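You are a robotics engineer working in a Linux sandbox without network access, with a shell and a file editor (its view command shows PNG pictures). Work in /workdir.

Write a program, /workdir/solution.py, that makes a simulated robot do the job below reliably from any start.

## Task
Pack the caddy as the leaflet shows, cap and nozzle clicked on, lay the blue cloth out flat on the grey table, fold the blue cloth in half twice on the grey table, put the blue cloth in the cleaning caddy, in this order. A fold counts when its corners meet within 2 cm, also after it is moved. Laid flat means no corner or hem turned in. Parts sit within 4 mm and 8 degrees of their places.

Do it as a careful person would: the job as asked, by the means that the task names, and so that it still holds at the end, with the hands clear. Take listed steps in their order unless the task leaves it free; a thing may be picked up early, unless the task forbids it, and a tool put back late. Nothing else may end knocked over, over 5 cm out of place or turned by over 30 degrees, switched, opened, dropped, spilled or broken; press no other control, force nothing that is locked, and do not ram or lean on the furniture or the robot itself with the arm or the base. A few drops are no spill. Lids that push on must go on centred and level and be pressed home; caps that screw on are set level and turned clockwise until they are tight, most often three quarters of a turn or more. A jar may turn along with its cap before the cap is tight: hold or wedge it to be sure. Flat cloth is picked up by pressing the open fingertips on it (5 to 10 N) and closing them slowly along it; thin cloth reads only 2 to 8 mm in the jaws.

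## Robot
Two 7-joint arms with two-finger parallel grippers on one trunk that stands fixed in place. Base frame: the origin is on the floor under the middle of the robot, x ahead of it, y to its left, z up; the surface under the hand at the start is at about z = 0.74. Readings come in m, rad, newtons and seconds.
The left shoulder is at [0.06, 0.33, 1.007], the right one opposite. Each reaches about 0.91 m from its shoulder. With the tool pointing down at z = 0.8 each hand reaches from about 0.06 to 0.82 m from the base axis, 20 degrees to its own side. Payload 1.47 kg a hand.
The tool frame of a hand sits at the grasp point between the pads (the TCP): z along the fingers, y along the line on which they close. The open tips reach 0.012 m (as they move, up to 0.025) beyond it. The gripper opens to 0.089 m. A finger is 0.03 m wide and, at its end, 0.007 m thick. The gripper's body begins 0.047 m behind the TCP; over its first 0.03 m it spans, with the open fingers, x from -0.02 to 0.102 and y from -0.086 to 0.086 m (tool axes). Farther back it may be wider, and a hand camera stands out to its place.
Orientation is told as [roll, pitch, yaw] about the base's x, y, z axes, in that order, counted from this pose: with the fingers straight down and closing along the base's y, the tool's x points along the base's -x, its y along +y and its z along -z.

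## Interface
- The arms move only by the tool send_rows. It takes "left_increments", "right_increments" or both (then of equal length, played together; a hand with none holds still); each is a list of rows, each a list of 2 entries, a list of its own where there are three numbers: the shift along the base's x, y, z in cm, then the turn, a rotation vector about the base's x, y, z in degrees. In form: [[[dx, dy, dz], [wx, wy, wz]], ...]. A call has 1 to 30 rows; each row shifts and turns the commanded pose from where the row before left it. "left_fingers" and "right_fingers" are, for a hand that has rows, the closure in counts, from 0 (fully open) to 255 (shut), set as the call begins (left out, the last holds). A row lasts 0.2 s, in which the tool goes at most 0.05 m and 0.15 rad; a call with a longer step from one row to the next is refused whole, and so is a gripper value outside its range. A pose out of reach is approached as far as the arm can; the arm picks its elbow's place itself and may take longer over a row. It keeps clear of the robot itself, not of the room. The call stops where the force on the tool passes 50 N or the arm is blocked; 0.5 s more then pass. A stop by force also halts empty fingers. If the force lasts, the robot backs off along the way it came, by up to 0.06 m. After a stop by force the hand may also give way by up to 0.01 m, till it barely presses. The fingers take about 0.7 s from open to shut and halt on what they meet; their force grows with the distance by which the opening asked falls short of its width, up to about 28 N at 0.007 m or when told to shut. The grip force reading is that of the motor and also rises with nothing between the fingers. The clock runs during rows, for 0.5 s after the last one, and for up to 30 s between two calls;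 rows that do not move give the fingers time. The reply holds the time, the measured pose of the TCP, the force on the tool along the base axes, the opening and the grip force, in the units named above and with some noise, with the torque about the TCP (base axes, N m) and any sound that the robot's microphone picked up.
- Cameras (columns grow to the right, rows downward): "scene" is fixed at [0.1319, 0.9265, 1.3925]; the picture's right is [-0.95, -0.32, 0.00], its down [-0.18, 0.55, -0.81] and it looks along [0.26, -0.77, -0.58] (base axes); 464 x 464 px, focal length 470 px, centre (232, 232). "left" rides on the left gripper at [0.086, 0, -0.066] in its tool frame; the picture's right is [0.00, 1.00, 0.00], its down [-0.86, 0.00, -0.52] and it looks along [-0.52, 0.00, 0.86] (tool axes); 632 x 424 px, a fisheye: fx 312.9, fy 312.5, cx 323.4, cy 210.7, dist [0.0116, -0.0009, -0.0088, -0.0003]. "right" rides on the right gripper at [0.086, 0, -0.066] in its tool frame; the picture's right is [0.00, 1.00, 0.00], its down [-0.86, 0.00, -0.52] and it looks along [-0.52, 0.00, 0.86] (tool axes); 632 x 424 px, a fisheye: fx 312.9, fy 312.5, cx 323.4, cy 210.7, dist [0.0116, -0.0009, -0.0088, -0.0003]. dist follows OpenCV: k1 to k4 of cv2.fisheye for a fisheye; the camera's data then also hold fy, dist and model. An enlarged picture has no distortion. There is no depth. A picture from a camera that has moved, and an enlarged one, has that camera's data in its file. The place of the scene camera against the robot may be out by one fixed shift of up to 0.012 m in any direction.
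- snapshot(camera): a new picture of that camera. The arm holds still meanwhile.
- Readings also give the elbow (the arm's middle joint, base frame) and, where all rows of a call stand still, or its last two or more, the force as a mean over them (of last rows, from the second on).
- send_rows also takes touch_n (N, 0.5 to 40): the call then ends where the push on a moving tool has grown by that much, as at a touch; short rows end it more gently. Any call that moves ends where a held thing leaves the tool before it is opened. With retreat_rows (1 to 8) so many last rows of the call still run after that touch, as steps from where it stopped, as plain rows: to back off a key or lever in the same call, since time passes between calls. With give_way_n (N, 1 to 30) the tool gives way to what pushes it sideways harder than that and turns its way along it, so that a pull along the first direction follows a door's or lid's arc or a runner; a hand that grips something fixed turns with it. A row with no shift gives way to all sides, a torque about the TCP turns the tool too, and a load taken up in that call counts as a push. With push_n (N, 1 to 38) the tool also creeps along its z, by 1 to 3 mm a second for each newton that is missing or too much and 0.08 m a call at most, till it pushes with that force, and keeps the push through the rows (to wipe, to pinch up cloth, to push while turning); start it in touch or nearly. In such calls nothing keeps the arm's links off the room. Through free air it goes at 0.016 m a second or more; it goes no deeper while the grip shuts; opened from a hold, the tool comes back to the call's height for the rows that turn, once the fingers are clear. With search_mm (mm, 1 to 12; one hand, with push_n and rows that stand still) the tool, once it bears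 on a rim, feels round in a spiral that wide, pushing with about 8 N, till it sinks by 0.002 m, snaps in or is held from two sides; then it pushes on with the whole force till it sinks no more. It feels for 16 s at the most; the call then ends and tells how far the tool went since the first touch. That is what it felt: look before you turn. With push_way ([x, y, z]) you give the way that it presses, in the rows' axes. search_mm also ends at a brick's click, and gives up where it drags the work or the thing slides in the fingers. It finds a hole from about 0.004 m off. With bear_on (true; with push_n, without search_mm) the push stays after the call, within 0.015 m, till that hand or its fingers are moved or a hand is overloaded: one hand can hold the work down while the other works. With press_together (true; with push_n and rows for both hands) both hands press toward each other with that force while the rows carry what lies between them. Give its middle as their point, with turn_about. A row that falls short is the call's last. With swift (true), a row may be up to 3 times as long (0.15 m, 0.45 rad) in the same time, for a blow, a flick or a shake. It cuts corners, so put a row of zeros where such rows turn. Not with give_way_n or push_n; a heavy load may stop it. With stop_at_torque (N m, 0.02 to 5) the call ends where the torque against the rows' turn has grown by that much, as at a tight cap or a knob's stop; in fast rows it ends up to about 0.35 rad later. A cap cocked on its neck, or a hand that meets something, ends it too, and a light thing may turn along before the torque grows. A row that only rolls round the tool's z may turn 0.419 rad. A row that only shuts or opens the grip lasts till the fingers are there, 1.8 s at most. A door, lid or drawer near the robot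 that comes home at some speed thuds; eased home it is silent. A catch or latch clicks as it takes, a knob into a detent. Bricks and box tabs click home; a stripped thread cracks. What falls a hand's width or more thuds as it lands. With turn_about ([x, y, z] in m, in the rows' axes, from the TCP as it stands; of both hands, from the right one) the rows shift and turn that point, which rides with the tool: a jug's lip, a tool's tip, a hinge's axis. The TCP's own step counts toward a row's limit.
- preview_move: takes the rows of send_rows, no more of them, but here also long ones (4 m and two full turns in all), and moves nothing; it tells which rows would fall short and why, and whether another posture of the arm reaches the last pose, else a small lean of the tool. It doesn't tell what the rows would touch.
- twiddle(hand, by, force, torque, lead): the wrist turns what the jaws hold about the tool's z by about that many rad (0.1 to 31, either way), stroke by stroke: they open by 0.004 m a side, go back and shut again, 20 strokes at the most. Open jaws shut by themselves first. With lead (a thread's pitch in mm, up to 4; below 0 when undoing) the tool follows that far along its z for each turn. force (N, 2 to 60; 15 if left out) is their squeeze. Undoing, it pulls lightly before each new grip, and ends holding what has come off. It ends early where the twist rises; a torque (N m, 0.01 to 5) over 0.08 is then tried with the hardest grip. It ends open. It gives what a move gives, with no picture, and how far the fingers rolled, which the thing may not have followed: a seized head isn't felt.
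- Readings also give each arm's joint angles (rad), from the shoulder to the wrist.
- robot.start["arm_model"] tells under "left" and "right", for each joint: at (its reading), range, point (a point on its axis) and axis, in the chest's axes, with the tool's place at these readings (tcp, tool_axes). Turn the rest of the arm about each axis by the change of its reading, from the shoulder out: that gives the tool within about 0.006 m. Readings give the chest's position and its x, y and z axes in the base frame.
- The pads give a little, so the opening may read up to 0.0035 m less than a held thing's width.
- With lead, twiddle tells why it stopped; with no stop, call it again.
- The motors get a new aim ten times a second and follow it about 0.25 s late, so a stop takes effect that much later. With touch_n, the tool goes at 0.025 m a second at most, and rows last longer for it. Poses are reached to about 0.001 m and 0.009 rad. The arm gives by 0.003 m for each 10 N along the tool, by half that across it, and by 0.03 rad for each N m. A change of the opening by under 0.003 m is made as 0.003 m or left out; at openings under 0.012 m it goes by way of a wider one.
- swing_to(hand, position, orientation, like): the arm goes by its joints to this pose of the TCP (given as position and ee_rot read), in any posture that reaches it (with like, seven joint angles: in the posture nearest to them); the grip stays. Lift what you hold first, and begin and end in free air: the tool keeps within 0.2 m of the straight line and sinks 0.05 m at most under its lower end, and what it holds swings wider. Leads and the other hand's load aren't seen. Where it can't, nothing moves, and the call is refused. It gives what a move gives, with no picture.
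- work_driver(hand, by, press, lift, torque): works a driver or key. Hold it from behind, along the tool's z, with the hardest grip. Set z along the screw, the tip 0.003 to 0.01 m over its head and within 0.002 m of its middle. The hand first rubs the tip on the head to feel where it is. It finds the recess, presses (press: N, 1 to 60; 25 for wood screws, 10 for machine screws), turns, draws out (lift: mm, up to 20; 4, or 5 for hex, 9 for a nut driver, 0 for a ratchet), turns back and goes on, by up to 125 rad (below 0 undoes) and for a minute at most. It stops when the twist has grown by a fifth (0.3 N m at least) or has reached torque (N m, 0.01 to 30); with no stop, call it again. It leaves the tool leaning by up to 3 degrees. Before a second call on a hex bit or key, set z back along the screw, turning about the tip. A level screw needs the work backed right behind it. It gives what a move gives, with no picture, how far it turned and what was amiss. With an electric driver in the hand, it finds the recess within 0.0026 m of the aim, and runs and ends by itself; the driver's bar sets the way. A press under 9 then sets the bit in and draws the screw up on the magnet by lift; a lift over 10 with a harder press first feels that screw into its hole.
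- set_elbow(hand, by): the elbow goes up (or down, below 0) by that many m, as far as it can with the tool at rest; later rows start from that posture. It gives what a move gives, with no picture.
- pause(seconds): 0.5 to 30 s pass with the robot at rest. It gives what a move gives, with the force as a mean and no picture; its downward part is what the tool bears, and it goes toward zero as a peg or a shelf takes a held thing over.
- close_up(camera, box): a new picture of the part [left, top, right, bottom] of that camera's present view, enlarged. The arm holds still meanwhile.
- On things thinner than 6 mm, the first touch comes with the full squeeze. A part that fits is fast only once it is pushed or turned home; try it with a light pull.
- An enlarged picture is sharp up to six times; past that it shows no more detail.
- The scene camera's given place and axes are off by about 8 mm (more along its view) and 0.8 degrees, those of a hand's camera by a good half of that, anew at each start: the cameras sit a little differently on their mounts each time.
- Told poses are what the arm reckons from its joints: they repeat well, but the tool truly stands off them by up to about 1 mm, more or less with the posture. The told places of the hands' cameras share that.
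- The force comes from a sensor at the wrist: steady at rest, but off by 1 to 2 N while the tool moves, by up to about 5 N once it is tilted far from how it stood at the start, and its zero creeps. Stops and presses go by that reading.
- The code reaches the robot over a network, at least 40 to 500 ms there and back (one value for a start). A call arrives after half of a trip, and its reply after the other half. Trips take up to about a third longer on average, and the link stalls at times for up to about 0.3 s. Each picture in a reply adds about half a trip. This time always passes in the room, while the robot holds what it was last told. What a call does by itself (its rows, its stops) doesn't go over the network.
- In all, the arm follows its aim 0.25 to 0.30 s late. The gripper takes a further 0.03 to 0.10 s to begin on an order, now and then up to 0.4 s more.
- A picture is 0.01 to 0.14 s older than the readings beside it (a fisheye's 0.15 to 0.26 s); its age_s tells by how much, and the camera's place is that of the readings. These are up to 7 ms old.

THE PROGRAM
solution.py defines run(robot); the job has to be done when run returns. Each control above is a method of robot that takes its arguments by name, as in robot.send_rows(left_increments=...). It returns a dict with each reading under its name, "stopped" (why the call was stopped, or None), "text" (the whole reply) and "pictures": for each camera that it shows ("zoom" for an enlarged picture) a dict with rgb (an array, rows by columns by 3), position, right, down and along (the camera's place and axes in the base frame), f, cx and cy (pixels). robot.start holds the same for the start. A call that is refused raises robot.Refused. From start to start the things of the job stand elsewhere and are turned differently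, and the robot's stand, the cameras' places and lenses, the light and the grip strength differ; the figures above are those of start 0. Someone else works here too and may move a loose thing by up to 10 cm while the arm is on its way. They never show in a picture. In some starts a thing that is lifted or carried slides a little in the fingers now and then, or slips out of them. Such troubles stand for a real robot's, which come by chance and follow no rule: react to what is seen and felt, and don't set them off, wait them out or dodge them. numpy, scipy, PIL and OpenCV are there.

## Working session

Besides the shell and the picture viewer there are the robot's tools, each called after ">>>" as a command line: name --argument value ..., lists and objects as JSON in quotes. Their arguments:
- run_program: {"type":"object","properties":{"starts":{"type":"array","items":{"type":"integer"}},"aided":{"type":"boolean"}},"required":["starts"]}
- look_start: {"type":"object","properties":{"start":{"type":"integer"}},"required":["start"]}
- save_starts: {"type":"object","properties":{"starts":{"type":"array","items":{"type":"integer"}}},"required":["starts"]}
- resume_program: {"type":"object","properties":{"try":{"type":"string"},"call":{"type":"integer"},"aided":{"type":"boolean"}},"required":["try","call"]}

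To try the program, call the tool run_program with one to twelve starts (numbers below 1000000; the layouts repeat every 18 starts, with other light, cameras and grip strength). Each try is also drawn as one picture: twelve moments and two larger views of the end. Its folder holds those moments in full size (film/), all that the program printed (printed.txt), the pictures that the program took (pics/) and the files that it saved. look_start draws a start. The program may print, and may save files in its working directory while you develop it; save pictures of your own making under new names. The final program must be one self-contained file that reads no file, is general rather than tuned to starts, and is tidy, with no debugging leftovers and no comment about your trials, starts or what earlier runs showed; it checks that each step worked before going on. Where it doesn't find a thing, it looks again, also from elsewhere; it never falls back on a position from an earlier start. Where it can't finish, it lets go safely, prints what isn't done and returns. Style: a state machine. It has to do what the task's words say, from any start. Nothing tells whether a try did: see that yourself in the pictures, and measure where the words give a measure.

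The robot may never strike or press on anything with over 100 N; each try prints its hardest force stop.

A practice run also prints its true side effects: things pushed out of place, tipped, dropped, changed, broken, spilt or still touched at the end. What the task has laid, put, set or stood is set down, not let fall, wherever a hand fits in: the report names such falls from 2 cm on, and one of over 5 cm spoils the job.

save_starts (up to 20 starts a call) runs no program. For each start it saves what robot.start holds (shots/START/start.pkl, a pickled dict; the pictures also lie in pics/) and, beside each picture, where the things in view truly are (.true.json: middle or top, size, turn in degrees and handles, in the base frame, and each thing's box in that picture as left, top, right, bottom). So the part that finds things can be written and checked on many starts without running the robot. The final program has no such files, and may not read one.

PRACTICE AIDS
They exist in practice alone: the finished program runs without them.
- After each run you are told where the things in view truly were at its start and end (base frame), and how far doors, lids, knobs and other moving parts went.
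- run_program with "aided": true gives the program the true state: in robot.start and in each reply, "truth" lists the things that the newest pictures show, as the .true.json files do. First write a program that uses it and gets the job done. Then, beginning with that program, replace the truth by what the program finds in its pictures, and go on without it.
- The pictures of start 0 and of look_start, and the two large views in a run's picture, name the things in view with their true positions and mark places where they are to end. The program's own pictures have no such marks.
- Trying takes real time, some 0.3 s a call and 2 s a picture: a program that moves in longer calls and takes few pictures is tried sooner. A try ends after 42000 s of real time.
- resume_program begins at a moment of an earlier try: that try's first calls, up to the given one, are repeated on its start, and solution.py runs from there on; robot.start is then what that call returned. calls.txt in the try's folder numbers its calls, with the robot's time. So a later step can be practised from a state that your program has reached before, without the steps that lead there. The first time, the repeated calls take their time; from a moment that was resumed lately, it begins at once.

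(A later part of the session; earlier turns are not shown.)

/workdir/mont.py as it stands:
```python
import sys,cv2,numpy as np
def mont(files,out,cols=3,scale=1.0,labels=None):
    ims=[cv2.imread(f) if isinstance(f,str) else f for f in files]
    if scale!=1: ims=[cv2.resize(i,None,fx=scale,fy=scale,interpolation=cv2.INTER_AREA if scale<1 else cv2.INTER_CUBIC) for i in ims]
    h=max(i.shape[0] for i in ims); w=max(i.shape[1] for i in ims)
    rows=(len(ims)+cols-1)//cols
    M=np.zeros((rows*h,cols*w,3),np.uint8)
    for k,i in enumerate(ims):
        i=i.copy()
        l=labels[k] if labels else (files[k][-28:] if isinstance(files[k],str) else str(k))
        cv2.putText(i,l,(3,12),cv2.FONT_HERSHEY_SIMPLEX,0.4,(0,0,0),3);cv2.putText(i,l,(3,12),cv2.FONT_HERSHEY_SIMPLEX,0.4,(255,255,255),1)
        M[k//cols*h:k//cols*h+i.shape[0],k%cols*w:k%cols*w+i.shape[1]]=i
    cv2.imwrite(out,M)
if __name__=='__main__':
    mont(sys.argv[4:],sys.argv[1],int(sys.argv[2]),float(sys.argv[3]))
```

>>> run_program --starts '[0,2,3,6,7,9,10,11,12,15,16,17]' --aided true

```text
start 0: the program ran to its end; ended at 25 s after 9 calls; force stops 0; side effects: cc cloth is still touched; picture: runs/007_start0/film.png
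truly, at the start (base frame, m): cleaning caddy middle [0.472, -0.429, 0.755], turned 90.0 degrees; screen spray middle [0.522, 0.172, 0.758], turned -156.0 degrees; keyboard brush middle [0.402, 0.252, 0.802], turned -66.0 degrees; air blower middle [0.544, 0.315, 0.805], turned 124.0 degrees; spray cap middle [0.347, 0.208, 0.773], turned 173.0 degrees; blower nozzle middle [0.436, 0.308, 0.764], turned -93.0 degrees; blue cloth middle [0.446, -0.007, 0.761], its own corners [[0.474, 0.104, 0.741], [0.386, -0.002, 0.741], [0.39, -0.12, 0.741], [0.54, 0.032, 0.744]], 24% lying open; grey table top [0.595, -0.085, 0.74], turned 90.0 degrees; cleaning caddy top [0.508, -0.429, 0.745], turned 90.0 degrees; parts board middle [0.402, 0.252, 0.753], turned -66.0 degrees
truly, at the end (base frame, m): cleaning caddy middle [0.472, -0.429, 0.755], turned 90.0 degrees; screen spray middle [0.522, 0.172, 0.758], turned -156.0 degrees; keyboard brush middle [0.402, 0.252, 0.802], turned -66.0 degrees; air blower middle [0.544, 0.315, 0.805], turned 124.0 degrees; spray cap middle [0.347, 0.208, 0.773], turned 173.0 degrees; blower nozzle middle [0.436, 0.308, 0.764], turned -93.0 degrees; blue cloth middle [0.347, 0.062, 0.93], its own corners [[0.321, 0.173, 0.816], [0.336, 0.085, 0.741], [0.358, -0.023, 0.881], [0.385, 0.069, 1.069]], 17% lying open; grey table top [0.595, -0.085, 0.74], turned 90.0 degrees; cleaning caddy top [0.508, -0.429, 0.745], turned 90.0 degrees; parts board middle [0.402, 0.252, 0.753], turned -66.0 degrees

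start 2: the program ran to its end; ended at 76 s after 35 calls; force stops 0; side effects: none; picture: runs/007_start2/film.png
truly, at the start (base frame, m): cleaning caddy middle [0.472, -0.366, 0.755], turned 159.0 degrees; screen spray middle [0.449, 0.275, 0.811], turned -51.0 degrees; keyboard brush middle [0.394, 0.294, 0.802], turned -82.0 degrees; air blower middle [0.515, 0.429, 0.766], turned -172.0 degrees; spray cap middle [0.215, 0.195, 0.755], turned 109.0 degrees; blower nozzle middle [0.335, 0.322, 0.764], turned 75.0 degrees; blue cloth middle [0.444, -0.023, 0.762], its own corners [[0.472, 0.076, 0.741], [0.383, -0.019, 0.741], [0.402, -0.145, 0.741], [0.524, 0.034, 0.741]], 24% lying open; grey table top [0.595, -0.085, 0.74], turned 90.0 degrees; cleaning caddy top [0.485, -0.333, 0.745], turned 159.0 degrees; parts board middle [0.394, 0.294, 0.753], turned -82.0 degrees
truly, at the end (base frame, m): cleaning caddy middle [0.472, -0.366, 0.755], turned 159.0 degrees; screen spray middle [0.449, 0.275, 0.811], turned -51.0 degrees; keyboard brush middle [0.391, 0.304, 0.802], turned -81.0 degrees; air blower middle [0.515, 0.429, 0.766], turned -172.0 degrees; spray cap middle [0.215, 0.195, 0.755], turned 109.0 degrees; blower nozzle middle [0.334, 0.323, 0.764], turned 130.0 degrees; blue cloth middle [0.447, 0.153, 0.745], its own corners [[0.383, 0.25, 0.741], [0.501, 0.062, 0.761], [0.368, 0.246, 0.775], [0.353, 0.253, 0.762]], 28% lying open; grey table top [0.595, -0.085, 0.74], turned 90.0 degrees; cleaning caddy top [0.485, -0.333, 0.745], turned 159.0 degrees; parts board middle [0.394, 0.294, 0.753], turned -82.0 degrees
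truly, parts that move: cardboard file first side turns from 90 (shut) to 0 (open) degrees: -0 at the start, -0 to -0 on the way, -0 at the end; cardboard file second side turns from 90 (shut) to 0 (open) degrees: -0 at the start, -0 to -0 on the way, -0 at the end; cardboard file low outer wall turns from 90 (shut) to 0 (open) degrees: 0 at the start, 0 to 0 on the way, 0 at the end; cardboard file second side low ear turns from 90 (shut) to 0 (open) degrees: 0 at the start, 0 to 0 on the way, 0 at the end

start 3: the program ran to its end; ended at 73 s after 34 calls; force stops 0; side effects: none; picture: runs/007_start3/film.png
truly, at the start (base frame, m): cleaning caddy middle [0.467, -0.447, 0.755], turned 127.0 degrees; screen spray middle [0.473, 0.212, 0.811], turned 85.0 degrees; keyboard brush middle [0.42, 0.249, 0.802], turned -102.0 degrees; air blower middle [0.56, 0.236, 0.805], turned -67.0 degrees; spray cap middle [0.302, 0.248, 0.773], turned 34.0 degrees; blower nozzle middle [0.343, 0.19, 0.746], turned -178.0 degrees; blue cloth middle [0.359, -0.024, 0.76], its own corners [[0.404, 0.068, 0.741], [0.307, 0.009, 0.741], [0.276, -0.135, 0.741], [0.471, -0.032, 0.741]], 25% lying open; grey table top [0.595, -0.085, 0.74], turned 90.0 degrees; cleaning caddy top [0.496, -0.425, 0.745], turned 127.0 degrees; parts board middle [0.42, 0.249, 0.753], turned -102.0 degrees
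truly, at the end (base frame, m): cleaning caddy middle [0.467, -0.447, 0.755], turned 127.0 degrees; screen spray middle [0.474, 0.212, 0.811], turned 87.0 degrees; keyboard brush middle [0.42, 0.249, 0.802], turned -102.0 degrees; air blower middle [0.56, 0.236, 0.805], turned -67.0 degrees; spray cap middle [0.302, 0.248, 0.773], turned 34.0 degrees; blower nozzle middle [0.344, 0.19, 0.746], turned -168.0 degrees; blue cloth middle [0.43, -0.002, 0.744], its own corners [[0.381, 0.165, 0.741], [0.38, -0.18, 0.741], [0.453, -0.165, 0.746], [0.451, 0.151, 0.744]], 37% lying open; grey table top [0.595, -0.085, 0.74], turned 90.0 degrees; cleaning caddy top [0.496, -0.425, 0.745], turned 127.0 degrees; parts board middle [0.42, 0.249, 0.753], turned -102.0 degrees; caddy leaflet middle [0.838, -0.097, 0.873], turned -87.0 degrees

start 6: the program ran to its end; ended at 71 s after 35 calls; force stops 0; side effects: none; picture: runs/007_start6/film.png
truly, at the start (base frame, m): cleaning caddy middle [0.459, -0.435, 0.755], turned -161.0 degrees; screen spray middle [0.577, 0.344, 0.811], turned 51.0 degrees; keyboard brush middle [0.483, 0.288, 0.802], turned -76.0 degrees; air blower middle [0.633, 0.223, 0.766], turned -168.0 degrees; spray cap middle [0.352, 0.328, 0.754], turned -169.0 degrees; blower nozzle middle [0.532, 0.311, 0.764], turned 124.0 degrees; blue cloth middle [0.413, -0.066, 0.761], its own corners [[0.434, 0.034, 0.741], [0.351, -0.059, 0.741], [0.374, -0.185, 0.741], [0.496, -0.016, 0.741]], 25% lying open; grey table top [0.595, -0.085, 0.74], turned 90.0 degrees; cleaning caddy top [0.447, -0.401, 0.745], turned -161.0 degrees; parts board middle [0.483, 0.288, 0.753], turned -76.0 degrees
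truly, at the end (base frame, m): cleaning caddy middle [0.459, -0.435, 0.755], turned -161.0 degrees; screen spray middle [0.577, 0.344, 0.811], turned 51.0 degrees; keyboard brush middle [0.483, 0.288, 0.802], turned -76.0 degrees; air blower middle [0.633, 0.223, 0.766], turned -168.0 degrees; spray cap middle [0.352, 0.328, 0.754], turned -169.0 degrees; blower nozzle middle [0.532, 0.311, 0.764], turned 124.0 degrees; blue cloth middle [0.419, 0.091, 0.749], its own corners [[0.373, 0.181, 0.741], [0.34, 0.107, 0.764], [0.371, 0.176, 0.741], [0.385, 0.093, 0.743]], 23% lying open; grey table top [0.595, -0.085, 0.74], turned 90.0 degrees; cleaning caddy top [0.447, -0.401, 0.745], turned -161.0 degrees; parts board middle [0.483, 0.288, 0.753], turned -76.0 degrees

start 7: the program ran to its end; ended at 73 s after 34 calls; force stops 1, the hardest at 52 N; side effects: none; picture: runs/007_start7/film.png
truly, at the start (base frame, m): cleaning caddy middle [0.426, -0.499, 0.755], turned 35.0 degrees; screen spray middle [0.435, 0.359, 0.811], turned 170.0 degrees; keyboard brush middle [0.53, 0.314, 0.802], turned -101.0 degrees; air blower middle [0.678, 0.253, 0.805], turned 65.0 degrees; spray cap middle [0.376, 0.33, 0.773], turned -13.0 degrees; blower nozzle middle [0.601, 0.265, 0.764], turned 72.0 degrees; blue cloth middle [0.484, -0.026, 0.759], its own corners [[0.514, 0.082, 0.741], [0.456, -0.024, 0.741], [0.409, -0.156, 0.741], [0.592, 0.017, 0.744]], 27% lying open; grey table top [0.595, -0.085, 0.74], turned 90.0 degrees; cleaning caddy top [0.447, -0.529, 0.745], turned 35.0 degrees; parts board middle [0.53, 0.314, 0.753], turned -101.0 degrees; teal t-shirt middle [0.813, -0.485, 0.776], its own corners (two of the hem, then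 the upper outer ends) [[0.734, -0.49, 0.745], [0.806, -0.482, 0.745], [0.863, -0.584, 0.745], [0.758, -0.409, 0.745]], the middle of its top edge [0.897, -0.508, 0.749], 20% lying open; returns basket middle [0.81, -0.495, 0.76], turned -90.0 degrees
truly, at the end (base frame, m): cleaning caddy middle [0.426, -0.499, 0.755], turned 35.0 degrees; screen spray middle [0.435, 0.359, 0.811], turned 170.0 degrees; keyboard brush middle [0.53, 0.314, 0.802], turned -101.0 degrees; air blower middle [0.678, 0.253, 0.805], turned 65.0 degrees; spray cap middle [0.376, 0.33, 0.773], turned -13.0 degrees; blower nozzle middle [0.601, 0.265, 0.764], turned 72.0 degrees; blue cloth middle [0.389, 0.067, 0.746], its own corners [[0.288, 0.135, 0.741], [0.302, 0.137, 0.753], [0.305, 0.148, 0.743], [0.302, 0.139, 0.743]], 26% lying open; grey table top [0.595, -0.085, 0.74], turned 90.0 degrees; cleaning caddy top [0.447, -0.529, 0.745], turned 35.0 degrees; parts board middle [0.53, 0.314, 0.753], turned -101.0 degrees
truly, parts that move: cardboard file low outer wall turns from 90 (shut) to 0 (open) degrees: 0 at the start, 0 to 0 on the way, 0 at the end

start 9: the program ran to its end; ended at 26 s after 9 calls; force stops 0; side effects: cc cloth is still touched; picture: runs/007_start9/film.png
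truly, at the start (base frame, m): cleaning caddy middle [0.485, -0.422, 0.755], turned 75.0 degrees; screen spray middle [0.331, 0.294, 0.811], turned 116.0 degrees; keyboard brush middle [0.457, 0.334, 0.802], turned -73.0 degrees; air blower middle [0.541, 0.243, 0.766], turned 60.0 degrees; spray cap middle [0.413, 0.25, 0.754], turned -163.0 degrees; blower nozzle middle [0.553, 0.427, 0.754], turned 178.0 degrees; blue cloth middle [0.418, 0.067, 0.762], its own corners [[0.452, 0.169, 0.741], [0.358, 0.083, 0.741], [0.358, -0.044, 0.741], [0.514, 0.126, 0.742]], 25% lying open; grey table top [0.595, -0.035, 0.74], turned 90.0 degrees; cleaning caddy top [0.52, -0.432, 0.745], turned 75.0 degrees; parts board middle [0.457, 0.334, 0.753], turned -73.0 degrees
truly, at the end (base frame, m): cleaning caddy middle [0.485, -0.422, 0.755], turned 75.0 degrees; screen spray middle [0.331, 0.294, 0.811], turned 116.0 degrees; keyboard brush middle [0.457, 0.334, 0.802], turned -73.0 degrees; air blower middle [0.541, 0.243, 0.766], turned 60.0 degrees; spray cap middle [0.413, 0.25, 0.754], turned -163.0 degrees; blower nozzle middle [0.553, 0.427, 0.754], turned 178.0 degrees; blue cloth middle [0.356, -0.153, 0.876], its own corners [[0.402, -0.048, 0.741], [0.362, -0.243, 0.787], [0.375, -0.232, 1.089], [0.419, -0.17, 0.786]], 13% lying open; grey table top [0.595, -0.035, 0.74], turned 90.0 degrees; cleaning caddy top [0.52, -0.432, 0.745], turned 75.0 degrees; parts board middle [0.457, 0.334, 0.753], turned -73.0 degrees
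truly, parts that move: cardboard file first side turns from 90 (shut) to 0 (open) degrees: -0 at the start, -0 to -0 on the way, -0 at the end; cardboard file second side turns from 90 (shut) to 0 (open) degrees: -0 at the start, -0 to -0 on the way, -0 at the end

start 10: the program ran to its end; ended at 72 s after 34 calls; force stops 0; side effects: none; picture: runs/007_start10/film.png
truly, at the start (base frame, m): cleaning caddy middle [0.448, -0.497, 0.755], turned 4.0 degrees; screen spray middle [0.3, 0.389, 0.758], turned -108.0 degrees; keyboard brush middle [0.518, 0.302, 0.802], turned -108.0 degrees; air blower middle [0.626, 0.145, 0.766], turned 155.0 degrees; spray cap middle [0.469, 0.416, 0.755], turned 111.0 degrees; blower nozzle middle [0.536, 0.235, 0.746], turned 39.0 degrees; blue cloth middle [0.441, 0.042, 0.761], its own corners [[0.474, 0.15, 0.741], [0.4, 0.071, 0.741], [0.377, -0.086, 0.741], [0.559, 0.046, 0.745]], 24% lying open; grey table top [0.595, -0.085, 0.74], turned 90.0 degrees; cleaning caddy top [0.45, -0.533, 0.745], turned 4.0 degrees; parts board middle [0.518, 0.302, 0.753], turned -108.0 degrees
truly, at the end (base frame, m): cleaning caddy middle [0.448, -0.497, 0.755], turned 4.0 degrees; screen spray middle [0.3, 0.389, 0.758], turned -108.0 degrees; keyboard brush middle [0.518, 0.302, 0.802], turned -108.0 degrees; air blower middle [0.626, 0.145, 0.766], turned 155.0 degrees; spray cap middle [0.469, 0.416, 0.755], turned 111.0 degrees; blower nozzle middle [0.536, 0.235, 0.746], turned 39.0 degrees; blue cloth middle [0.392, 0.025, 0.745], its own corners [[0.315, 0.085, 0.741], [0.318, 0.108, 0.743], [0.275, 0.1, 0.747], [0.287, 0.076, 0.741]], 30% lying open; grey table top [0.595, -0.085, 0.74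], turned 90.0 degrees; cleaning caddy top [0.45, -0.533, 0.745], turned 4.0 degrees; parts board middle [0.518, 0.302, 0.753], turned -108.0 degrees

start 11: the program ran to its end; ended at 66 s after 35 calls; force stops 0; side effects: none; picture: runs/007_start11/film.png
truly, at the start (base frame, m): cleaning caddy middle [0.45, -0.466, 0.755], turned -26.0 degrees; screen spray middle [0.576, 0.209, 0.758], turned 9.0 degrees; keyboard brush middle [0.425, 0.297, 0.802], turned -81.0 degrees; air blower middle [0.523, 0.431, 0.766], turned 2.0 degrees; spray cap middle [0.256, 0.221, 0.754], turned -57.0 degrees; blower nozzle middle [0.334, 0.277, 0.764], turned 93.0 degrees; blue cloth middle [0.369, -0.01, 0.761], its own corners [[0.395, 0.085, 0.741], [0.307, 0.003, 0.741], [0.332, -0.136, 0.741], [0.456, 0.043, 0.741]], 25% lying open; grey table top [0.595, -0.085, 0.74], turned 90.0 degrees; cleaning caddy top [0.434, -0.498, 0.745], turned -26.0 degrees; parts board middle [0.425, 0.297, 0.753], turned -81.0 degrees
truly, at the end (base frame, m): cleaning caddy middle [0.45, -0.466, 0.755], turned -26.0 degrees; screen spray middle [0.576, 0.209, 0.758], turned 9.0 degrees; keyboard brush middle [0.425, 0.297, 0.802], turned -81.0 degrees; air blower middle [0.523, 0.431, 0.766], turned 2.0 degrees; spray cap middle [0.256, 0.221, 0.754], turned -57.0 degrees; blower nozzle middle [0.334, 0.277, 0.764], turned 93.0 degrees; blue cloth middle [0.364, 0.082, 0.745], its own corners [[0.272, 0.118, 0.741], [0.299, 0.172, 0.753], [0.242, 0.168, 0.747], [0.28, 0.133, 0.741]], 31% lying open; grey table top [0.595, -0.085, 0.74], turned 90.0 degrees; cleaning caddy top [0.434, -0.498, 0.745], turned -26.0 degrees; parts board middle [0.425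, 0.297, 0.753], turned -81.0 degrees

start 12: the program ran to its end; ended at 63 s after 34 calls; force stops 0; side effects: none; picture: runs/007_start12/film.png
truly, at the start (base frame, m): cleaning caddy middle [0.446, -0.427, 0.755], turned 46.0 degrees; screen spray middle [0.567, 0.428, 0.759], turned 169.0 degrees; keyboard brush middle [0.512, 0.303, 0.802], turned -100.0 degrees; air blower middle [0.731, 0.195, 0.766], turned 20.0 degrees; spray cap middle [0.648, 0.318, 0.773], turned -69.0 degrees; blower nozzle middle [0.424, 0.266, 0.746], turned -140.0 degrees; blue cloth middle [0.493, -0.031, 0.763], its own corners [[0.51, 0.071, 0.741], [0.452, -0.034, 0.741], [0.469, -0.177, 0.741], [0.566, 0.043, 0.747]], 26% lying open; grey table top [0.595, -0.085, 0.74], turned 90.0 degrees; cleaning caddy top [0.472, -0.452, 0.745], turned 46.0 degrees; parts board middle [0.512, 0.303, 0.753], turned -100.0 degrees
truly, at the end (base frame, m): cleaning caddy middle [0.446, -0.427, 0.755], turned 46.0 degrees; screen spray middle [0.567, 0.428, 0.759], turned 169.0 degrees; keyboard brush middle [0.512, 0.303, 0.802], turned -100.0 degrees; air blower middle [0.731, 0.195, 0.766], turned 20.0 degrees; spray cap middle [0.648, 0.318, 0.773], turned -69.0 degrees; blower nozzle middle [0.424, 0.266, 0.746], turned -140.0 degrees; blue cloth middle [0.467, 0.127, 0.753], its own corners [[0.365, 0.266, 0.741], [0.525, 0.086, 0.741], [0.552, 0.036, 0.742], [0.494, 0.098, 0.742]], 27% lying open; grey table top [0.595, -0.085, 0.74], turned 90.0 degrees; cleaning caddy top [0.472, -0.452, 0.745], turned 46.0 degrees; parts board middle [0.512, 0.303, 0.753], turned -100.0 degrees; caddy leaflet middle [0.843, -0.08, 0.873], turned -97.0 degrees
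truly, parts that move: cardboard file low outer wall turns from 90 (shut) to 0 (open) degrees: 0 at the start, 0 to 0 on the way, 0 at the end

start 15: the program ran to its end; ended at 67 s after 35 calls; force stops 0; side effects: none; picture: runs/007_start15/film.png
truly, at the start (base frame, m): cleaning caddy middle [0.44, -0.427, 0.755], turned -82.0 degrees; screen spray middle [0.369, 0.281, 0.811], turned -76.0 degrees; keyboard brush middle [0.488, 0.251, 0.802], turned -96.0 degrees; air blower middle [0.643, 0.229, 0.805], turned 50.0 degrees; spray cap middle [0.438, 0.325, 0.754], turned 174.0 degrees; blower nozzle middle [0.42, 0.223, 0.764], turned -133.0 degrees; blue cloth middle [0.462, 0.008, 0.76], its own corners [[0.506, 0.095, 0.741], [0.416, 0.042, 0.741], [0.382, -0.106, 0.741], [0.585, 0.013, 0.744]], 27% lying open; grey table top [0.595, -0.085, 0.74], turned 90.0 degrees; cleaning caddy top [0.404, -0.432, 0.745], turned -82.0 degrees; parts board middle [0.488, 0.251, 0.753], turned -96.0 degrees
truly, at the end (base frame, m): cleaning caddy middle [0.44, -0.427, 0.755], turned -82.0 degrees; screen spray middle [0.369, 0.281, 0.811], turned -76.0 degrees; keyboard brush middle [0.488, 0.251, 0.802], turned -96.0 degrees; air blower middle [0.643, 0.229, 0.805], turned 50.0 degrees; spray cap middle [0.438, 0.325, 0.754], turned 174.0 degrees; blower nozzle middle [0.42, 0.223, 0.764], turned -133.0 degrees; blue cloth middle [0.379, 0.039, 0.745], its own corners [[0.258, 0.126, 0.741], [0.427, -0.058, 0.743], [0.296, 0.107, 0.761], [0.336, 0.116, 0.766]], 31% lying open; grey table top [0.595, -0.085, 0.74], turned 90.0 degrees; cleaning caddy top [0.404, -0.432, 0.745], turned -82.0 degrees; parts board middle [0.488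, 0.251, 0.753], turned -96.0 degrees
truly, parts that move: cardboard file first side turns from 90 (shut) to 0 (open) degrees: -0 at the start, -0 to -0 on the way, -0 at the end; cardboard file second side turns from 90 (shut) to 0 (open) degrees: -0 at the start, -0 to -0 on the way, -0 at the end; cardboard file first side low ear turns from 90 (shut) to 0 (open) degrees: 0 at the start, 0 to 0 on the way, 0 at the end

start 16: the program ran to its end; ended at 65 s after 34 calls; force stops 0; side effects: none; picture: runs/007_start16/film.png
truly, at the start (base frame, m): cleaning caddy middle [0.446, -0.447, 0.755], turned 39.0 degrees; screen spray middle [0.449, 0.298, 0.811], turned -95.0 degrees; keyboard brush middle [0.387, 0.304, 0.802], turned -95.0 degrees; air blower middle [0.244, 0.428, 0.766], turned -8.0 degrees; spray cap middle [0.255, 0.278, 0.773], turned 152.0 degrees; blower nozzle middle [0.344, 0.345, 0.764], turned 89.0 degrees; blue cloth middle [0.454, -0.088, 0.761], its own corners [[0.472, 0.016, 0.741], [0.422, -0.083, 0.741], [0.406, -0.22, 0.741], [0.557, -0.029, 0.742]], 27% lying open; grey table top [0.595, -0.085, 0.74], turned 90.0 degrees; cleaning caddy top [0.469, -0.476, 0.745], turned 39.0 degrees; parts board middle [0.387, 0.304, 0.753], turned -95.0 degrees; teal t-shirt middle [0.813, -0.486, 0.776], its own corners (two of the hem, then the upper outer ends) [[0.734, -0.49, 0.745], [0.806, -0.482, 0.745], [0.862, -0.584, 0.745], [0.758, -0.409, 0.745]], the middle of its top edge [0.897, -0.509, 0.749], 20% lying open
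truly, at the end (base frame, m): cleaning caddy middle [0.446, -0.447, 0.755], turned 39.0 degrees; screen spray middle [0.449, 0.298, 0.811], turned -95.0 degrees; keyboard brush middle [0.387, 0.304, 0.802], turned -95.0 degrees; air blower middle [0.244, 0.428, 0.766], turned -8.0 degrees; spray cap middle [0.255, 0.278, 0.773], turned 152.0 degrees; blower nozzle middle [0.344, 0.345, 0.764], turned 89.0 degrees; blue cloth middle [0.368, 0.075, 0.748], its own corners [[0.28, 0.169, 0.741], [0.321, -0.047, 0.746], [0.354, 0.166, 0.745], [0.289, 0.165, 0.757]], 30% lying open; grey table top [0.595, -0.085, 0.74], turned 90.0 degrees; cleaning caddy top [0.469, -0.476, 0.745], turned 39.0 degrees; parts board middle [0.387, 0.304, 0.753], turned -95.0 degrees
truly, parts that move: cardboard file low outer wall turns from 90 (shut) to 0 (open) degrees: 0 at the start, 0 to 0 on the way, 0 at the end; cardboard file low wall top turns from 90 (shut) to 0 (open) degrees: -0 at the start, -0 to -0 on the way, -0 at the end

start 17: the program ran to its end; ended at 68 s after 35 calls; force stops 0; side effects: none; picture: runs/007_start17/film.png
truly, at the start (base frame, m): cleaning caddy middle [0.434, -0.47, 0.755], turned 94.0 degrees; screen spray middle [0.387, 0.134, 0.758], turned -3.0 degrees; keyboard brush middle [0.375, 0.266, 0.802], turned -92.0 degrees; air blower middle [0.486, 0.373, 0.766], turned 166.0 degrees; spray cap middle [0.472, 0.245, 0.773], turned 160.0 degrees; blower nozzle middle [0.396, 0.301, 0.764], turned -120.0 degrees; blue cloth middle [0.444, -0.077, 0.762], its own corners [[0.463, 0.032, 0.741], [0.378, -0.064, 0.741], [0.397, -0.206, 0.741], [0.536, -0.008, 0.742]], 27% lying open; grey table top [0.595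, -0.085, 0.74], turned 90.0 degrees; cleaning caddy top [0.47, -0.467, 0.745], turned 94.0 degrees; parts board middle [0.375, 0.266, 0.753], turned -92.0 degrees; teal t-shirt middle [0.813, -0.485, 0.776], its own corners (two of the hem, then the upper outer ends) [[0.734, -0.49, 0.745], [0.806, -0.482, 0.745], [0.863, -0.584, 0.745], [0.758, -0.409, 0.745]], the middle of its top edge [0.897, -0.508, 0.749], 20% lying open; returns basket middle [0.81, -0.495, 0.76], turned -90.0 degrees
truly, at the end (base frame, m): cleaning caddy middle [0.434, -0.47, 0.755], turned 94.0 degrees; screen spray middle [0.387, 0.134, 0.758], turned -3.0 degrees; keyboard brush middle [0.375, 0.266, 0.802], turned -92.0 degrees; air blower middle [0.486, 0.373, 0.766], turned 166.0 degrees; spray cap middle [0.472, 0.245, 0.773], turned 160.0 degrees; blower nozzle middle [0.396, 0.301, 0.764], turned -120.0 degrees; blue cloth middle [0.471, -0.12, 0.746], its own corners [[0.385, 0.091, 0.741], [0.364, -0.258, 0.741], [0.395, -0.253, 0.745], [0.658, -0.112, 0.741]], 55% lying open; grey table top [0.595, -0.085, 0.74], turned 90.0 degrees; cleaning caddy top [0.47, -0.467, 0.745], turned 94.0 degrees; caddy leaflet middle [0.864, -0.074, 0.873], turned -89.0 degrees
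truly, parts that move: cardboard file first side turns from 90 (shut) to 0 (open) degrees: -0 at the start, -0 to -0 on the way, -0 at the end; cardboard file second side turns from 90 (shut) to 0 (open) degrees: -0 at the start, -0 to -0 on the way, -0 at the end
```

```bash
cd /workdir; r=$(ls -d runs/* | tail -1 | cut -d_ -f1); ls -d ${r}_*; cat ${r}_start16/log.txt | cut -c1-250; for d in ${r}_*; do tail -n 2 $d/log.txt | head -1| cut -c1-150; grep real= $d/log.txt | tail -1 | cut -c1-40; done
```

```text
runs/007_start0
runs/007_start10
runs/007_start11
runs/007_start12
runs/007_start15
runs/007_start16
runs/007_start17
runs/007_start2
runs/007_start3
runs/007_start6
runs/007_start7
runs/007_start9
layout 16 (0.05, 0.012, 1, 25, 1)
#2 t=7.7 real=25 swung | l [0.4202, 0.17, 0.9999] F[0.1, 0.0, -0.2] gap 0.0888 gf 0 | r [0.4202, -0.2198, 0.9996] F[-0.3, -0.2, -0.1] gap 0.0888 gf 0
[ 0.41  -0.274  0.009  2.231  0.003  1.183  0.414] [ 0.271 -0.333  0.023  2.283  0.009  1.19   0.284]
#4 t=11.2 real=44 above | l [0.5548, -0.0519, 0.7761] F[0.4, 0.2, -0.2] gap 0.0499 gf 0 | r [0.4219, -0.2056, 0.7753] F[-0.1, 0.3, -0.2] gap 0.0499 gf 0
#5 t=12.5 real=63 pressed | l [0.555, -0.0525, 0.7643] F[-1.0, 1.3, 6.7] gap 0.0504 gf 1 | r [0.4235, -0.2046, 0.7638] F[-0.6, 0.7, 6.4] gap 0.0504 gf 1
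#6 t=18.4 real=168 shut | l [0.556, -0.0535, 0.7665] F[-0.4, -0.4, 6.5] gap 0.0029 gf 8 | r [0.4247, -0.2045, 0.7665] F[-0.1, 1.1, 7.2] gap 0.0079 gf 3
#7 t=21.7 real=215 lifted | l [0.3584, 0.1172, 1.1147] F[0.1, -0.2, -0.2] gap 0.0029 gf 8 | r [0.3571, -0.1561, 1.1157] F[-0.3, -0.2, -0.6] gap 0.0019 gf 22
   #8 send_rows STOP stopped in row 1 (left hand): the force on the tool changed by as much as was asked; the commanded pose now li
#8 t=23.6 real=232 stretched | l [0.3587, 0.1378, 1.1143] F[-0.2, -1.2, -0.2] gap 0.0029 gf 7 | r [0.3575, -0.1782, 1.1163] F[-0.4, 0.9, 0.0] gap 0.0019 gf 22
    hang [[0.358, 0.179, 0.769], [0.355, -0.157, 0.77], [0.358, -0.182, 1.085], [0.376, 0.141, 1.07]] open 0.07 top 1.104
   #10 send_rows TEXT left hand out of reach, approached as far as the arm can: row 22 (row 22: the arm is stretched; short by 0.013 m and 0.0 rad)
#10 t=29.6 real=293 laid | l [0.6483, 0.1355, 0.7742] F[-0.1, -0.5, 0.8] gap 0.0029 gf 7 | r [0.6573, -0.1762, 0.7707] F[0.2, 0.4, 4.3] gap 0.0019 gf 22
    held [[0.32, 0.175, 0.741], [0.328, -0.169, 0.741], [0.645, -0.18, 0.741], [0.632, 0.157, 0.741]] open 0.93 top 0.766
    opened [[0.32, 0.175, 0.741], [0.328, -0.169, 0.741], [0.647, -0.178, 0.741], [0.628, 0.15, 0.741]] open 0.95 top 0.76
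   #12 send_rows TEXT left hand out of reach, approached as far as the arm can: row 1 (row 1: the arm is stretched; short by 0.039 m and 0.0 rad) | right hand out of reach, approached as far as the arm can: row 1 (row 1: the arm is stretched; short b
#12 t=33.1 real=324 clear | l [0.6481, 0.1363, 0.7779] F[-0.7, -0.2, 1.0] gap 0.0508 gf 0 | r [0.6577, -0.1758, 0.7721] F[-0.2, 0.2, 2.4] gap 0.0504 gf 0
    FLAT [[0.32, 0.175, 0.741], [0.328, -0.169, 0.741], [0.647, -0.178, 0.741], [0.628, 0.15, 0.741]] open 0.95 top 0.76
sides [0.344, 0.319, 0.329, 0.309]
   #15 send_rows TEXT left hand out of reach, approached as far as the arm can: row 1 (row 1: the arm is stretched; short by 0.036 m and 0.017 rad) | right hand out of reach, approached as far as the arm can: row 1 (row 1: the arm is stretched; short
#16 t=35.7 real=340 above | l [0.6505, 0.1356, 0.7539] F[2.2, 0.0, 5.0] gap 0.0528 gf 1 | r [0.6605, -0.1759, 0.7528] F[3.7, -0.1, 12.6] gap 0.0540 gf 4
   #17 send_rows TEXT right hand out of reach, approached as far as the arm can: row 2 (row 2: the arm is stretched; short by 0.0 m and 0.0 rad)
#17 t=37.3 real=356 pressed | l [0.6507, 0.1357, 0.7531] F[1.9, 0.5, 12.2] gap 0.0532 gf 2 | r [0.6603, -0.1759, 0.7525] F[2.2, -0.4, 17.7] gap 0.0544 gf 4
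   #18 send_rows TEXT right hand out of reach, approached as far as the arm can: row 1 (row 1: the arm is stretched; short by 0.0 m and 0.0 rad)
#18 t=40.2 real=386 shut | l [0.6489, 0.1351, 0.7615] F[-6.4, 0.6, 21.9] gap 0.0132 gf 24 | r [0.66, -0.1756, 0.7616] F[-5.4, 0.2, 26.7] gap 0.0127 gf 25
    pinched [[0.334, 0.182, 0.741], [0.338, -0.167, 0.741], [0.647, -0.179, 0.74], [0.636, 0.147, 0.74]] open 0.93 top 0.766
#19 t=44.8 real=447 folded | l [0.3397, 0.1469, 0.7665] F[2.8, 1.9, 23.0] gap 0.0029 gf 7 | r [0.3468, -0.1393, 0.7662] F[4.1, -3.1, 28.7] gap 0.0024 gf 8
    held [[0.295, 0.178, 0.741], [0.338, -0.163, 0.741], [0.358, -0.142, 0.744], [0.352, 0.158, 0.744]] open 0.49 top 0.769
    opened [[0.289, 0.176, 0.741], [0.333, -0.162, 0.741], [0.361, -0.143, 0.756], [0.362, 0.158, 0.747]] open 0.5 top 0.772
#22 t=49.3 real=484 clear | l [0.4216, 0.1799, 0.9364] F[0.1, -0.1, 0.0] gap 0.0504 gf 0 | r [0.4195, -0.2204, 0.933] F[-0.7, 0.2, -0.7] gap 0.0499 gf 0
    FOLD1 [[0.278, 0.179, 0.741], [0.318, -0.165, 0.741], [0.308, -0.15, 0.757], [0.286, 0.173, 0.757]] open 0.49 top 0.759
miss [ 0.008 -0.006  0.016] [-0.01   0.015  0.016]
#26 t=54.1 real=498 above | r [0.3974, -0.1356, 0.7637] F[-1.8, -0.3, 10.3] gap 0.0512 gf 2
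#27 t=55.4 real=511 pressed | r [0.398, -0.1362, 0.7632] F[0.3, 0.4, 7.1] gap 0.0508 gf 1
#28 t=57.5 real=537 shut | r [0.3983, -0.136, 0.7667] F[0.4, 0.3, 6.1] gap 0.0108 gf 28
    pinched [[0.281, 0.167, 0.741], [0.338, -0.176, 0.741], [0.315, -0.163, 0.769], [0.289, 0.161, 0.758]] open 0.47 top 0.772
#29 t=61.5 real=598 folded | r [0.3645, 0.1704, 0.7759] F[-0.3, -0.3, 0.4] gap 0.0103 gf 27
    held [[0.28, 0.169, 0.741], [0.321, -0.047, 0.747], [0.358, 0.162, 0.744], [0.289, 0.165, 0.758]] open 0.3 top 0.775
{'right': array([0.3668, 0.1718, 0.749 ])}
    opened [[0.28, 0.169, 0.741], [0.321, -0.047, 0.746], [0.354, 0.166, 0.746], [0.289, 0.165, 0.758]] open 0.3 top 0.775
#32 t=64.7 real=633 clear | l [0.4515, 0.3805, 1.0056] F[0.1, 0.1, -0.2] gap 0.0504 gf 0 | r [0.3648, 0.12, 0.9557] F[-0.4, -0.5, -0.3] gap 0.0244 gf 0
    FOLD2 [[0.28, 0.169, 0.741], [0.321, -0.047, 0.746], [0.354, 0.166, 0.745], [0.289, 0.165, 0.757]] open 0.3 top 0.776
spread 0.21991361940543838
#8 t=24.5 real=258 stretched | l [0.3595, 0.0785, 1.114] F[0.2, -0.3, -0.6] gap 0.0031 gf 28 | r [0.3577, -0.2376, 1.1175] F[0.0, 0.2, 0.4] gap 0.0000
#8 t=24.5 real=258 stretched | l [0.3595
    FOLD2 [[0.315, 0.085, 0.741], [0.318, 0.108, 0.743], [0.275, 0.1, 0.747], [0.287, 0.076, 0.741]] open 0.3 top 0.761
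#32 t=71.2 real=652 clear | l [0.4491, 0
    FOLD2 [[0.272, 0.118, 0.741], [0.299, 0.172, 0.753], [0.242, 0.168, 0.747], [0.28, 0.133, 0.741]] open 0.31 top 0.767
#33 t=65.6 real=663 clear | l [0.4119, 0
    FOLD2 [[0.365, 0.266, 0.741], [0.525, 0.086, 0.741], [0.552, 0.036, 0.742], [0.494, 0.098, 0.742]] open 0.27 top 0.786
#32 t=62.4 real=621 clear | l [0.4469, 0
    FOLD2 [[0.258, 0.126, 0.741], [0.427, -0.058, 0.743], [0.296, 0.107, 0.761], [0.336, 0.116, 0.766]] open 0.31 top 0.766
#33 t=66.2 real=606 clear | l [0.442, 0.
    FOLD2 [[0.28, 0.169, 0.741], [0.321, -0.047, 0.746], [0.354, 0.166, 0.745], [0.289, 0.165, 0.757]] open 0.3 top 0.776
#32 t=64.7 real=633 clear | l [0.4515, 0
    FOLD2 [[0.385, 0.091, 0.741], [0.364, -0.258, 0.741], [0.395, -0.253, 0.745], [0.658, -0.112, 0.741]] open 0.55 top 0.777
#33 t=67.1 real=552 clear | l [0.5358, -
    FOLD2 [[0.383, 0.25, 0.741], [0.501, 0.062, 0.761], [0.368, 0.246, 0.775], [0.353, 0.253, 0.762]] open 0.28 top 0.775
#33 t=75.4 real=730 clear | l [0.5231, 0
    FOLD2 [[0.381, 0.165, 0.741], [0.38, -0.18, 0.741], [0.453, -0.165, 0.746], [0.451, 0.151, 0.744]] open 0.37 top 0.765
#32 t=72.1 real=629 clear | l [0.4477, 0
    FOLD2 [[0.373, 0.181, 0.741], [0.34, 0.108, 0.764], [0.371, 0.176, 0.741], [0.385, 0.093, 0.743]] open 0.23 top 0.783
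#33 t=70.5 real=770 clear | l [0.5009, 0
    FOLD2 [[0.288, 0.135, 0.741], [0.302, 0.137, 0.753], [0.305, 0.148, 0.743], [0.302, 0.139, 0.743]] open 0.26 top 0.775
#32 t=71.5 real=688 clear | l [0.4498, 0
#8 t=25.4 real=243 stretched | l [0.3589, 0.1461, 1.1166] F[-0.1, -0.5, -0.4] gap 0.0000 gf 22 | r [0.3583, -0.2068, 1.1166] F[0.0, 0.1, -0.5] gap 0.0
#8 t=25.4 real=243 stretched | l [0.3589
```

```bash
cd /workdir; for s in 0 2 3 6 7 9 10 11 12 15 16 17; do d=runs/007_start$s; head -1 $d/log.txt; grep -E 'shut|lifted' $d/log.txt | sed -E 's/\[[^]]*\]//g; s/real=[0-9]+//; s/ +F//g' | tr '\n' ';' | cut -c1-330; echo; grep -E 'hang|FLAT|sides|miss' $d/log.txt | sed 's/, /,/g' | cut -c1-130; done 2>&1 | head -90; python3 mont.py v/a.png 6 0.48 $(for s in 2 3 6 7 10 11 12 15 16 17; do ls runs/007_start$s/pics/*zoom.png | sed -n '1p;3p;4p'; done)
```

```text
layout 0 (0.05, 0.005, 1, 0, 1)
#6 t=19.3  shut | l gap 0.0031 gf 28 | r gap 0.0031 gf 4;#7 t=23.1  lifted | l gap 0.0031 gf 28 | r gap 0.0027 gf 4;

    hang [[0.301,0.163,0.812],[0.334,0.124,0.741],[0.396,0.036,0.875],[0.386,0.069,1.068]] open 0.15 top 1.107
layout 2 (0.04, 0.005, 1, 0, 2)
#6 t=20.8  shut | l gap 0.0037 gf 9 | r gap 0.0028 gf 7;#7 t=24.5  lifted | l gap 0.0037 gf 9 | r gap 0.0028 gf 7;#18 t=48.8  shut | l gap 0.0028 gf 28 | r gap 0.0032 gf 4;#29 t=67.3  shut | l gap 0.0023 gf 28 | r gap 0.0023 gf 28;

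   #8 send_rows STOP stopped in row 1 (left hand): the force on the tool changed by as much as was asked; the commanded pose now l
    hang [[0.371,0.213,0.785],[0.361,-0.097,0.779],[0.359,-0.14,1.092],[0.37,0.167,1.077]] open 0.09 top 1.109
    FLAT [[0.363,0.245,0.741],[0.345,-0.098,0.741],[0.673,-0.135,0.741],[0.699,0.183,0.741]] open 0.95 top 0.758
sides [0.343,0.33,0.319,0.342]
miss [ 0.019 -0.031  0.025] [-0.046 -0.003  0.001]
layout 3 (0.04, -0.009, 1, 0, 1)
#6 t=20.2  shut | l gap 0.0029 gf 5 | r gap 0.0016 gf 28;#7 t=24.3  lifted | l gap 0.0029 gf 6 | r gap 0.0016 gf 28;#18 t=47.2  shut | l gap 0.0023 gf 4 | r gap 0.0023 gf 6;#28 t=64.8  shut | r gap 0.0000 gf 22;

   #8 send_rows STOP stopped in row 1 (right hand): the force on the tool changed by as much as was asked; the commanded pose now 
    hang [[0.351,0.164,0.799],[0.347,-0.147,0.79],[0.361,-0.159,1.05],[0.379,0.103,1.076]] open 0.11 top 1.122
    FLAT [[0.379,0.179,0.741],[0.359,-0.166,0.741],[0.627,-0.168,0.741],[0.676,0.106,0.741]] open 0.91 top 0.767
sides [0.346,0.268,0.278,0.306]
miss [ 0.069 -0.013  0.003] [0.074 0.015 0.005]
layout 6 (0.05, 0.005, 0, 25, 2)
#6 t=18.7  shut | l gap 0.0040 gf 4 | r gap 0.0024 gf 28;#7 t=22.7  lifted | l gap 0.0040 gf 3 | r gap 0.0024 gf 28;#18 t=41.1  shut | l gap 0.0151 gf 24 | r gap 0.0103 gf 25;#29 t=63.2  shut | l gap 0.0016 gf 28 | r gap 0.0040 gf 28;

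   #8 send_rows STOP stopped in row 1 (right hand): the force on the tool changed by as much as was asked; the commanded pose now 
    hang [[0.375,0.168,0.787],[0.34,-0.156,0.794],[0.364,-0.177,1.073],[0.358,0.108,1.066]] open 0.1 top 1.115
    FLAT [[0.338,0.18,0.741],[0.345,-0.166,0.741],[0.627,-0.17,0.741],[0.631,0.1,0.741]] open 0.89 top 0.763
sides [0.346,0.282,0.27,0.304]
miss [ 0.02  -0.093  0.003] [0.036 0.037 0.004]
layout 7 (0.04, 0.005, 0, 25, 1)
#6 t=17.5  shut | l gap 0.0025 gf 28 | r gap 0.0025 gf 28;#7 t=21.6  lifted | l gap 0.0025 gf 28 | r gap 0.0025 gf 28;#18 t=42.0  shut | l gap 0.0084 gf 18 | r gap 0.0196 gf 24;#28 t=62.8  shut | r gap 0.0055 gf 28;

   #8 send_rows STOP stopped in row 1 (left hand): the force on the tool changed by as much as was asked; the commanded pose now l
    hang [[0.364,0.145,0.769],[0.364,-0.187,0.778],[0.36,-0.213,1.091],[0.36,0.138,1.09]] open 0.06 top 1.109
    FLAT [[0.314,0.136,0.741],[0.334,-0.206,0.741],[0.654,-0.21,0.741],[0.653,0.137,0.744]] open 0.96 top 0.759
sides [0.343,0.32,0.347,0.339]
miss [0.072 0.007 0.008] [ 0.043 -0.002  0.009]
layout 9 (0.03, -0.009, 1, 25, 2)
#6 t=19.4  shut | l gap 0.0014 gf 2 | r gap 0.0086 gf 28;#7 t=23.2  lifted | l gap 0.0000 gf 23 | r gap 0.0025 gf 12;

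    hang [[0.402,-0.048,0.741],[0.362,-0.243,0.787],[0.375,-0.232,1.089],[0.419,-0.169,0.786]] open 0.13 top 1.098
layout 10 (0.04, 0.012, 1, 0, 1)
#6 t=16.5  shut | l gap 0.0023 gf 28 | r gap 0.0023 gf 28;#7 t=20.1  lifted | l gap 0.0023 gf 28 | r gap 0.0020 gf 28;#18 t=41.3  shut | l gap 0.0023 gf 28 | r gap 0.0023 gf 28;#28 t=63.5  shut | r gap 0.0064 gf 14;

   #8 send_rows STOP stopped in row 1 (left hand): the force on the tool changed by as much as was asked; the commanded pose now l
    hang [[0.351,0.087,0.768],[0.339,-0.239,0.771],[0.359,-0.279,1.093],[0.369,0.068,1.081]] open 0.06 top 1.104
    FLAT [[0.341,0.091,0.741],[0.345,-0.256,0.741],[0.686,-0.267,0.75],[0.688,0.065,0.741]] open 0.94 top 0.759
sides [0.347,0.341,0.332,0.348]
miss [-0.023 -0.009  0.001] [-0.047 -0.001  0.   ]
layout 11 (0.06, 0.02, 1, 25, 2)
#6 t=18.3  shut | l gap 0.0027 gf 6 | r gap 0.0032 gf 11;#7 t=21.6  lifted | l gap 0.0027 gf 6 | r gap 0.0032 gf 11;#18 t=38.9  shut | l gap 0.0024 gf 28 | r gap 0.0024 gf 28;#29 t=58.6  shut | l gap 0.0032 gf 28 | r gap 0.0049 gf 18;

   #8 send_rows STOP stopped in row 1 (left hand): the force on the tool changed by as much as was asked; the commanded pose now l
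    hang [[0.367,0.132,0.768],[0.348,-0.196,0.79],[0.358,-0.206,1.096],[0.373,0.118,1.085]] open 0.08 top 1.12
    FLAT [[0.298,0.14,0.741],[0.322,-0.207,0.741],[0.661,-0.208,0.741],[0.65,0.124,0.741]] open 0.97 top 0.763
sides [0.348,0.339,0.332,0.352]
miss [0.008 0.014 0.006] [-0.046  0.001  0.002]
layout 12 (0.05, -0.009, 0, 0, 1)
#6 t=17.9  shut | l gap 0.0019 gf 28 | r gap 0.0029 gf 5;#7 t=21.2  lifted | l gap 0.0019 gf 28 | r gap 0.0029 gf 5;#18 t=40.7  shut | l gap 0.0029 gf 7 | r gap 0.0048 gf 4;#28 t=55.7  shut | r gap 0.0024 gf 28;

   #8 send_rows STOP stopped in row 1 (right hand): the force on the tool changed by as much as was asked; the commanded pose now 
    hang [[0.377,0.179,0.824],[0.373,-0.123,0.804],[0.368,-0.181,1.077],[0.372,0.072,1.046]] open 0.11 top 1.115
    FLAT [[0.402,0.218,0.741],[0.366,-0.128,0.741],[0.69,-0.173,0.741],[0.624,0.062,0.741]] open 0.85 top 0.767
sides [0.348,0.327,0.244,0.271]
miss [ 0.111 -0.176  0.   ] [-0.02  -0.01   0.003]
layout 15 (0.03, 0.004, 1, 25, 2)
#6 t=16.7  shut | l gap 0.0019 gf 28 | r gap 0.0016 gf 28;#7 t=21.5  lifted | l gap 0.0019 gf 28 | r gap 0.0016 gf 28;#18 t=38.0  shut | l gap 0.0016 gf 28 | r gap 0.0115 gf 26;#29 t=58.5  shut | l gap 0.0019 gf 28 | r gap 0.0016 gf 28;

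   #8 send_rows STOP stopped in row 1 (right hand): the force on the tool changed by as much as was asked; the commanded pose now 
    hang [[0.367,0.147,0.751],[0.342,-0.181,0.752],[0.359,-0.201,1.091],[0.359,0.124,1.095]] open 0.07 top 1.103
    FLAT [[0.295,0.133,0.741],[0.319,-0.213,0.741],[0.663,-0.205,0.741],[0.647,0.13,0.747]] open 0.97 top 0.757
sides [0.347,0.344,0.335,0.352]
miss [ 0.08  -0.017  0.029] [0.011 0.007 0.002]
layout 16 (0.05, 0.012, 1, 25, 1)
#6 t=18.4  shut | l gap 0.0029 gf 8 | r gap 0.0079 gf 3;#7 t=21.7  lifted | l gap 0.0029 gf 8 | r gap 0.0019 gf 22;#18 t=40.2  shut | l gap 0.0132 gf 24 | r gap 0.0127 gf 25;#28 t=57.5  shut | r gap 0.0108 gf 28;

   #8 send_rows STOP stopped in row 1 (left hand): the force on the tool changed by as much as was asked; the commanded pose now l
    hang [[0.358,0.179,0.769],[0.355,-0.157,0.77],[0.358,-0.182,1.085],[0.376,0.141,1.07]] open 0.07 top 1.104
    FLAT [[0.32,0.175,0.741],[0.328,-0.169,0.741],[0.647,-0.178,0.741],[0.628,0.15,0.741]] open 0.95 top 0.76
sides [0.344,0.319,0.329,0.309]
miss [ 0.008 -0.006  0.016] [-0.01   0.015  0.016]
layout 17 (0.035, -0.009, 0, 0, 2)
#6 t=19.8  shut | l gap 0.0029 gf 10 | r gap 0.0029 gf 13;#7 t=23.4  lifted | l gap 0.0029 gf 10 | r gap 0.0029 gf 12;#18 t=43.9  shut | l gap 0.0000 gf 22 | r gap 0.0023 gf 28;#29 t=61.7  shut | l gap 0.0000 gf 23 | r gap 0.0000 gf 22;

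   #8 send_rows STOP stopped in row 1 (left hand): the force on the tool changed by as much as was asked; the commanded pose now l
    hang [[0.356,0.089,0.787],[0.333,-0.246,0.79],[0.368,-0.278,1.081],[0.365,0.079,1.071]] open 0.06 top 1.106
    FLAT [[0.358,0.087,0.741],[0.364,-0.259,0.741],[0.7,-0.267,0.741],[0.658,0.06,0.741]] open 0.89 top 0.769
sides [0.346,0.336,0.33,0.301]
miss [ 0.273 -0.203  0.   ] [0.031 0.005 0.004]
```

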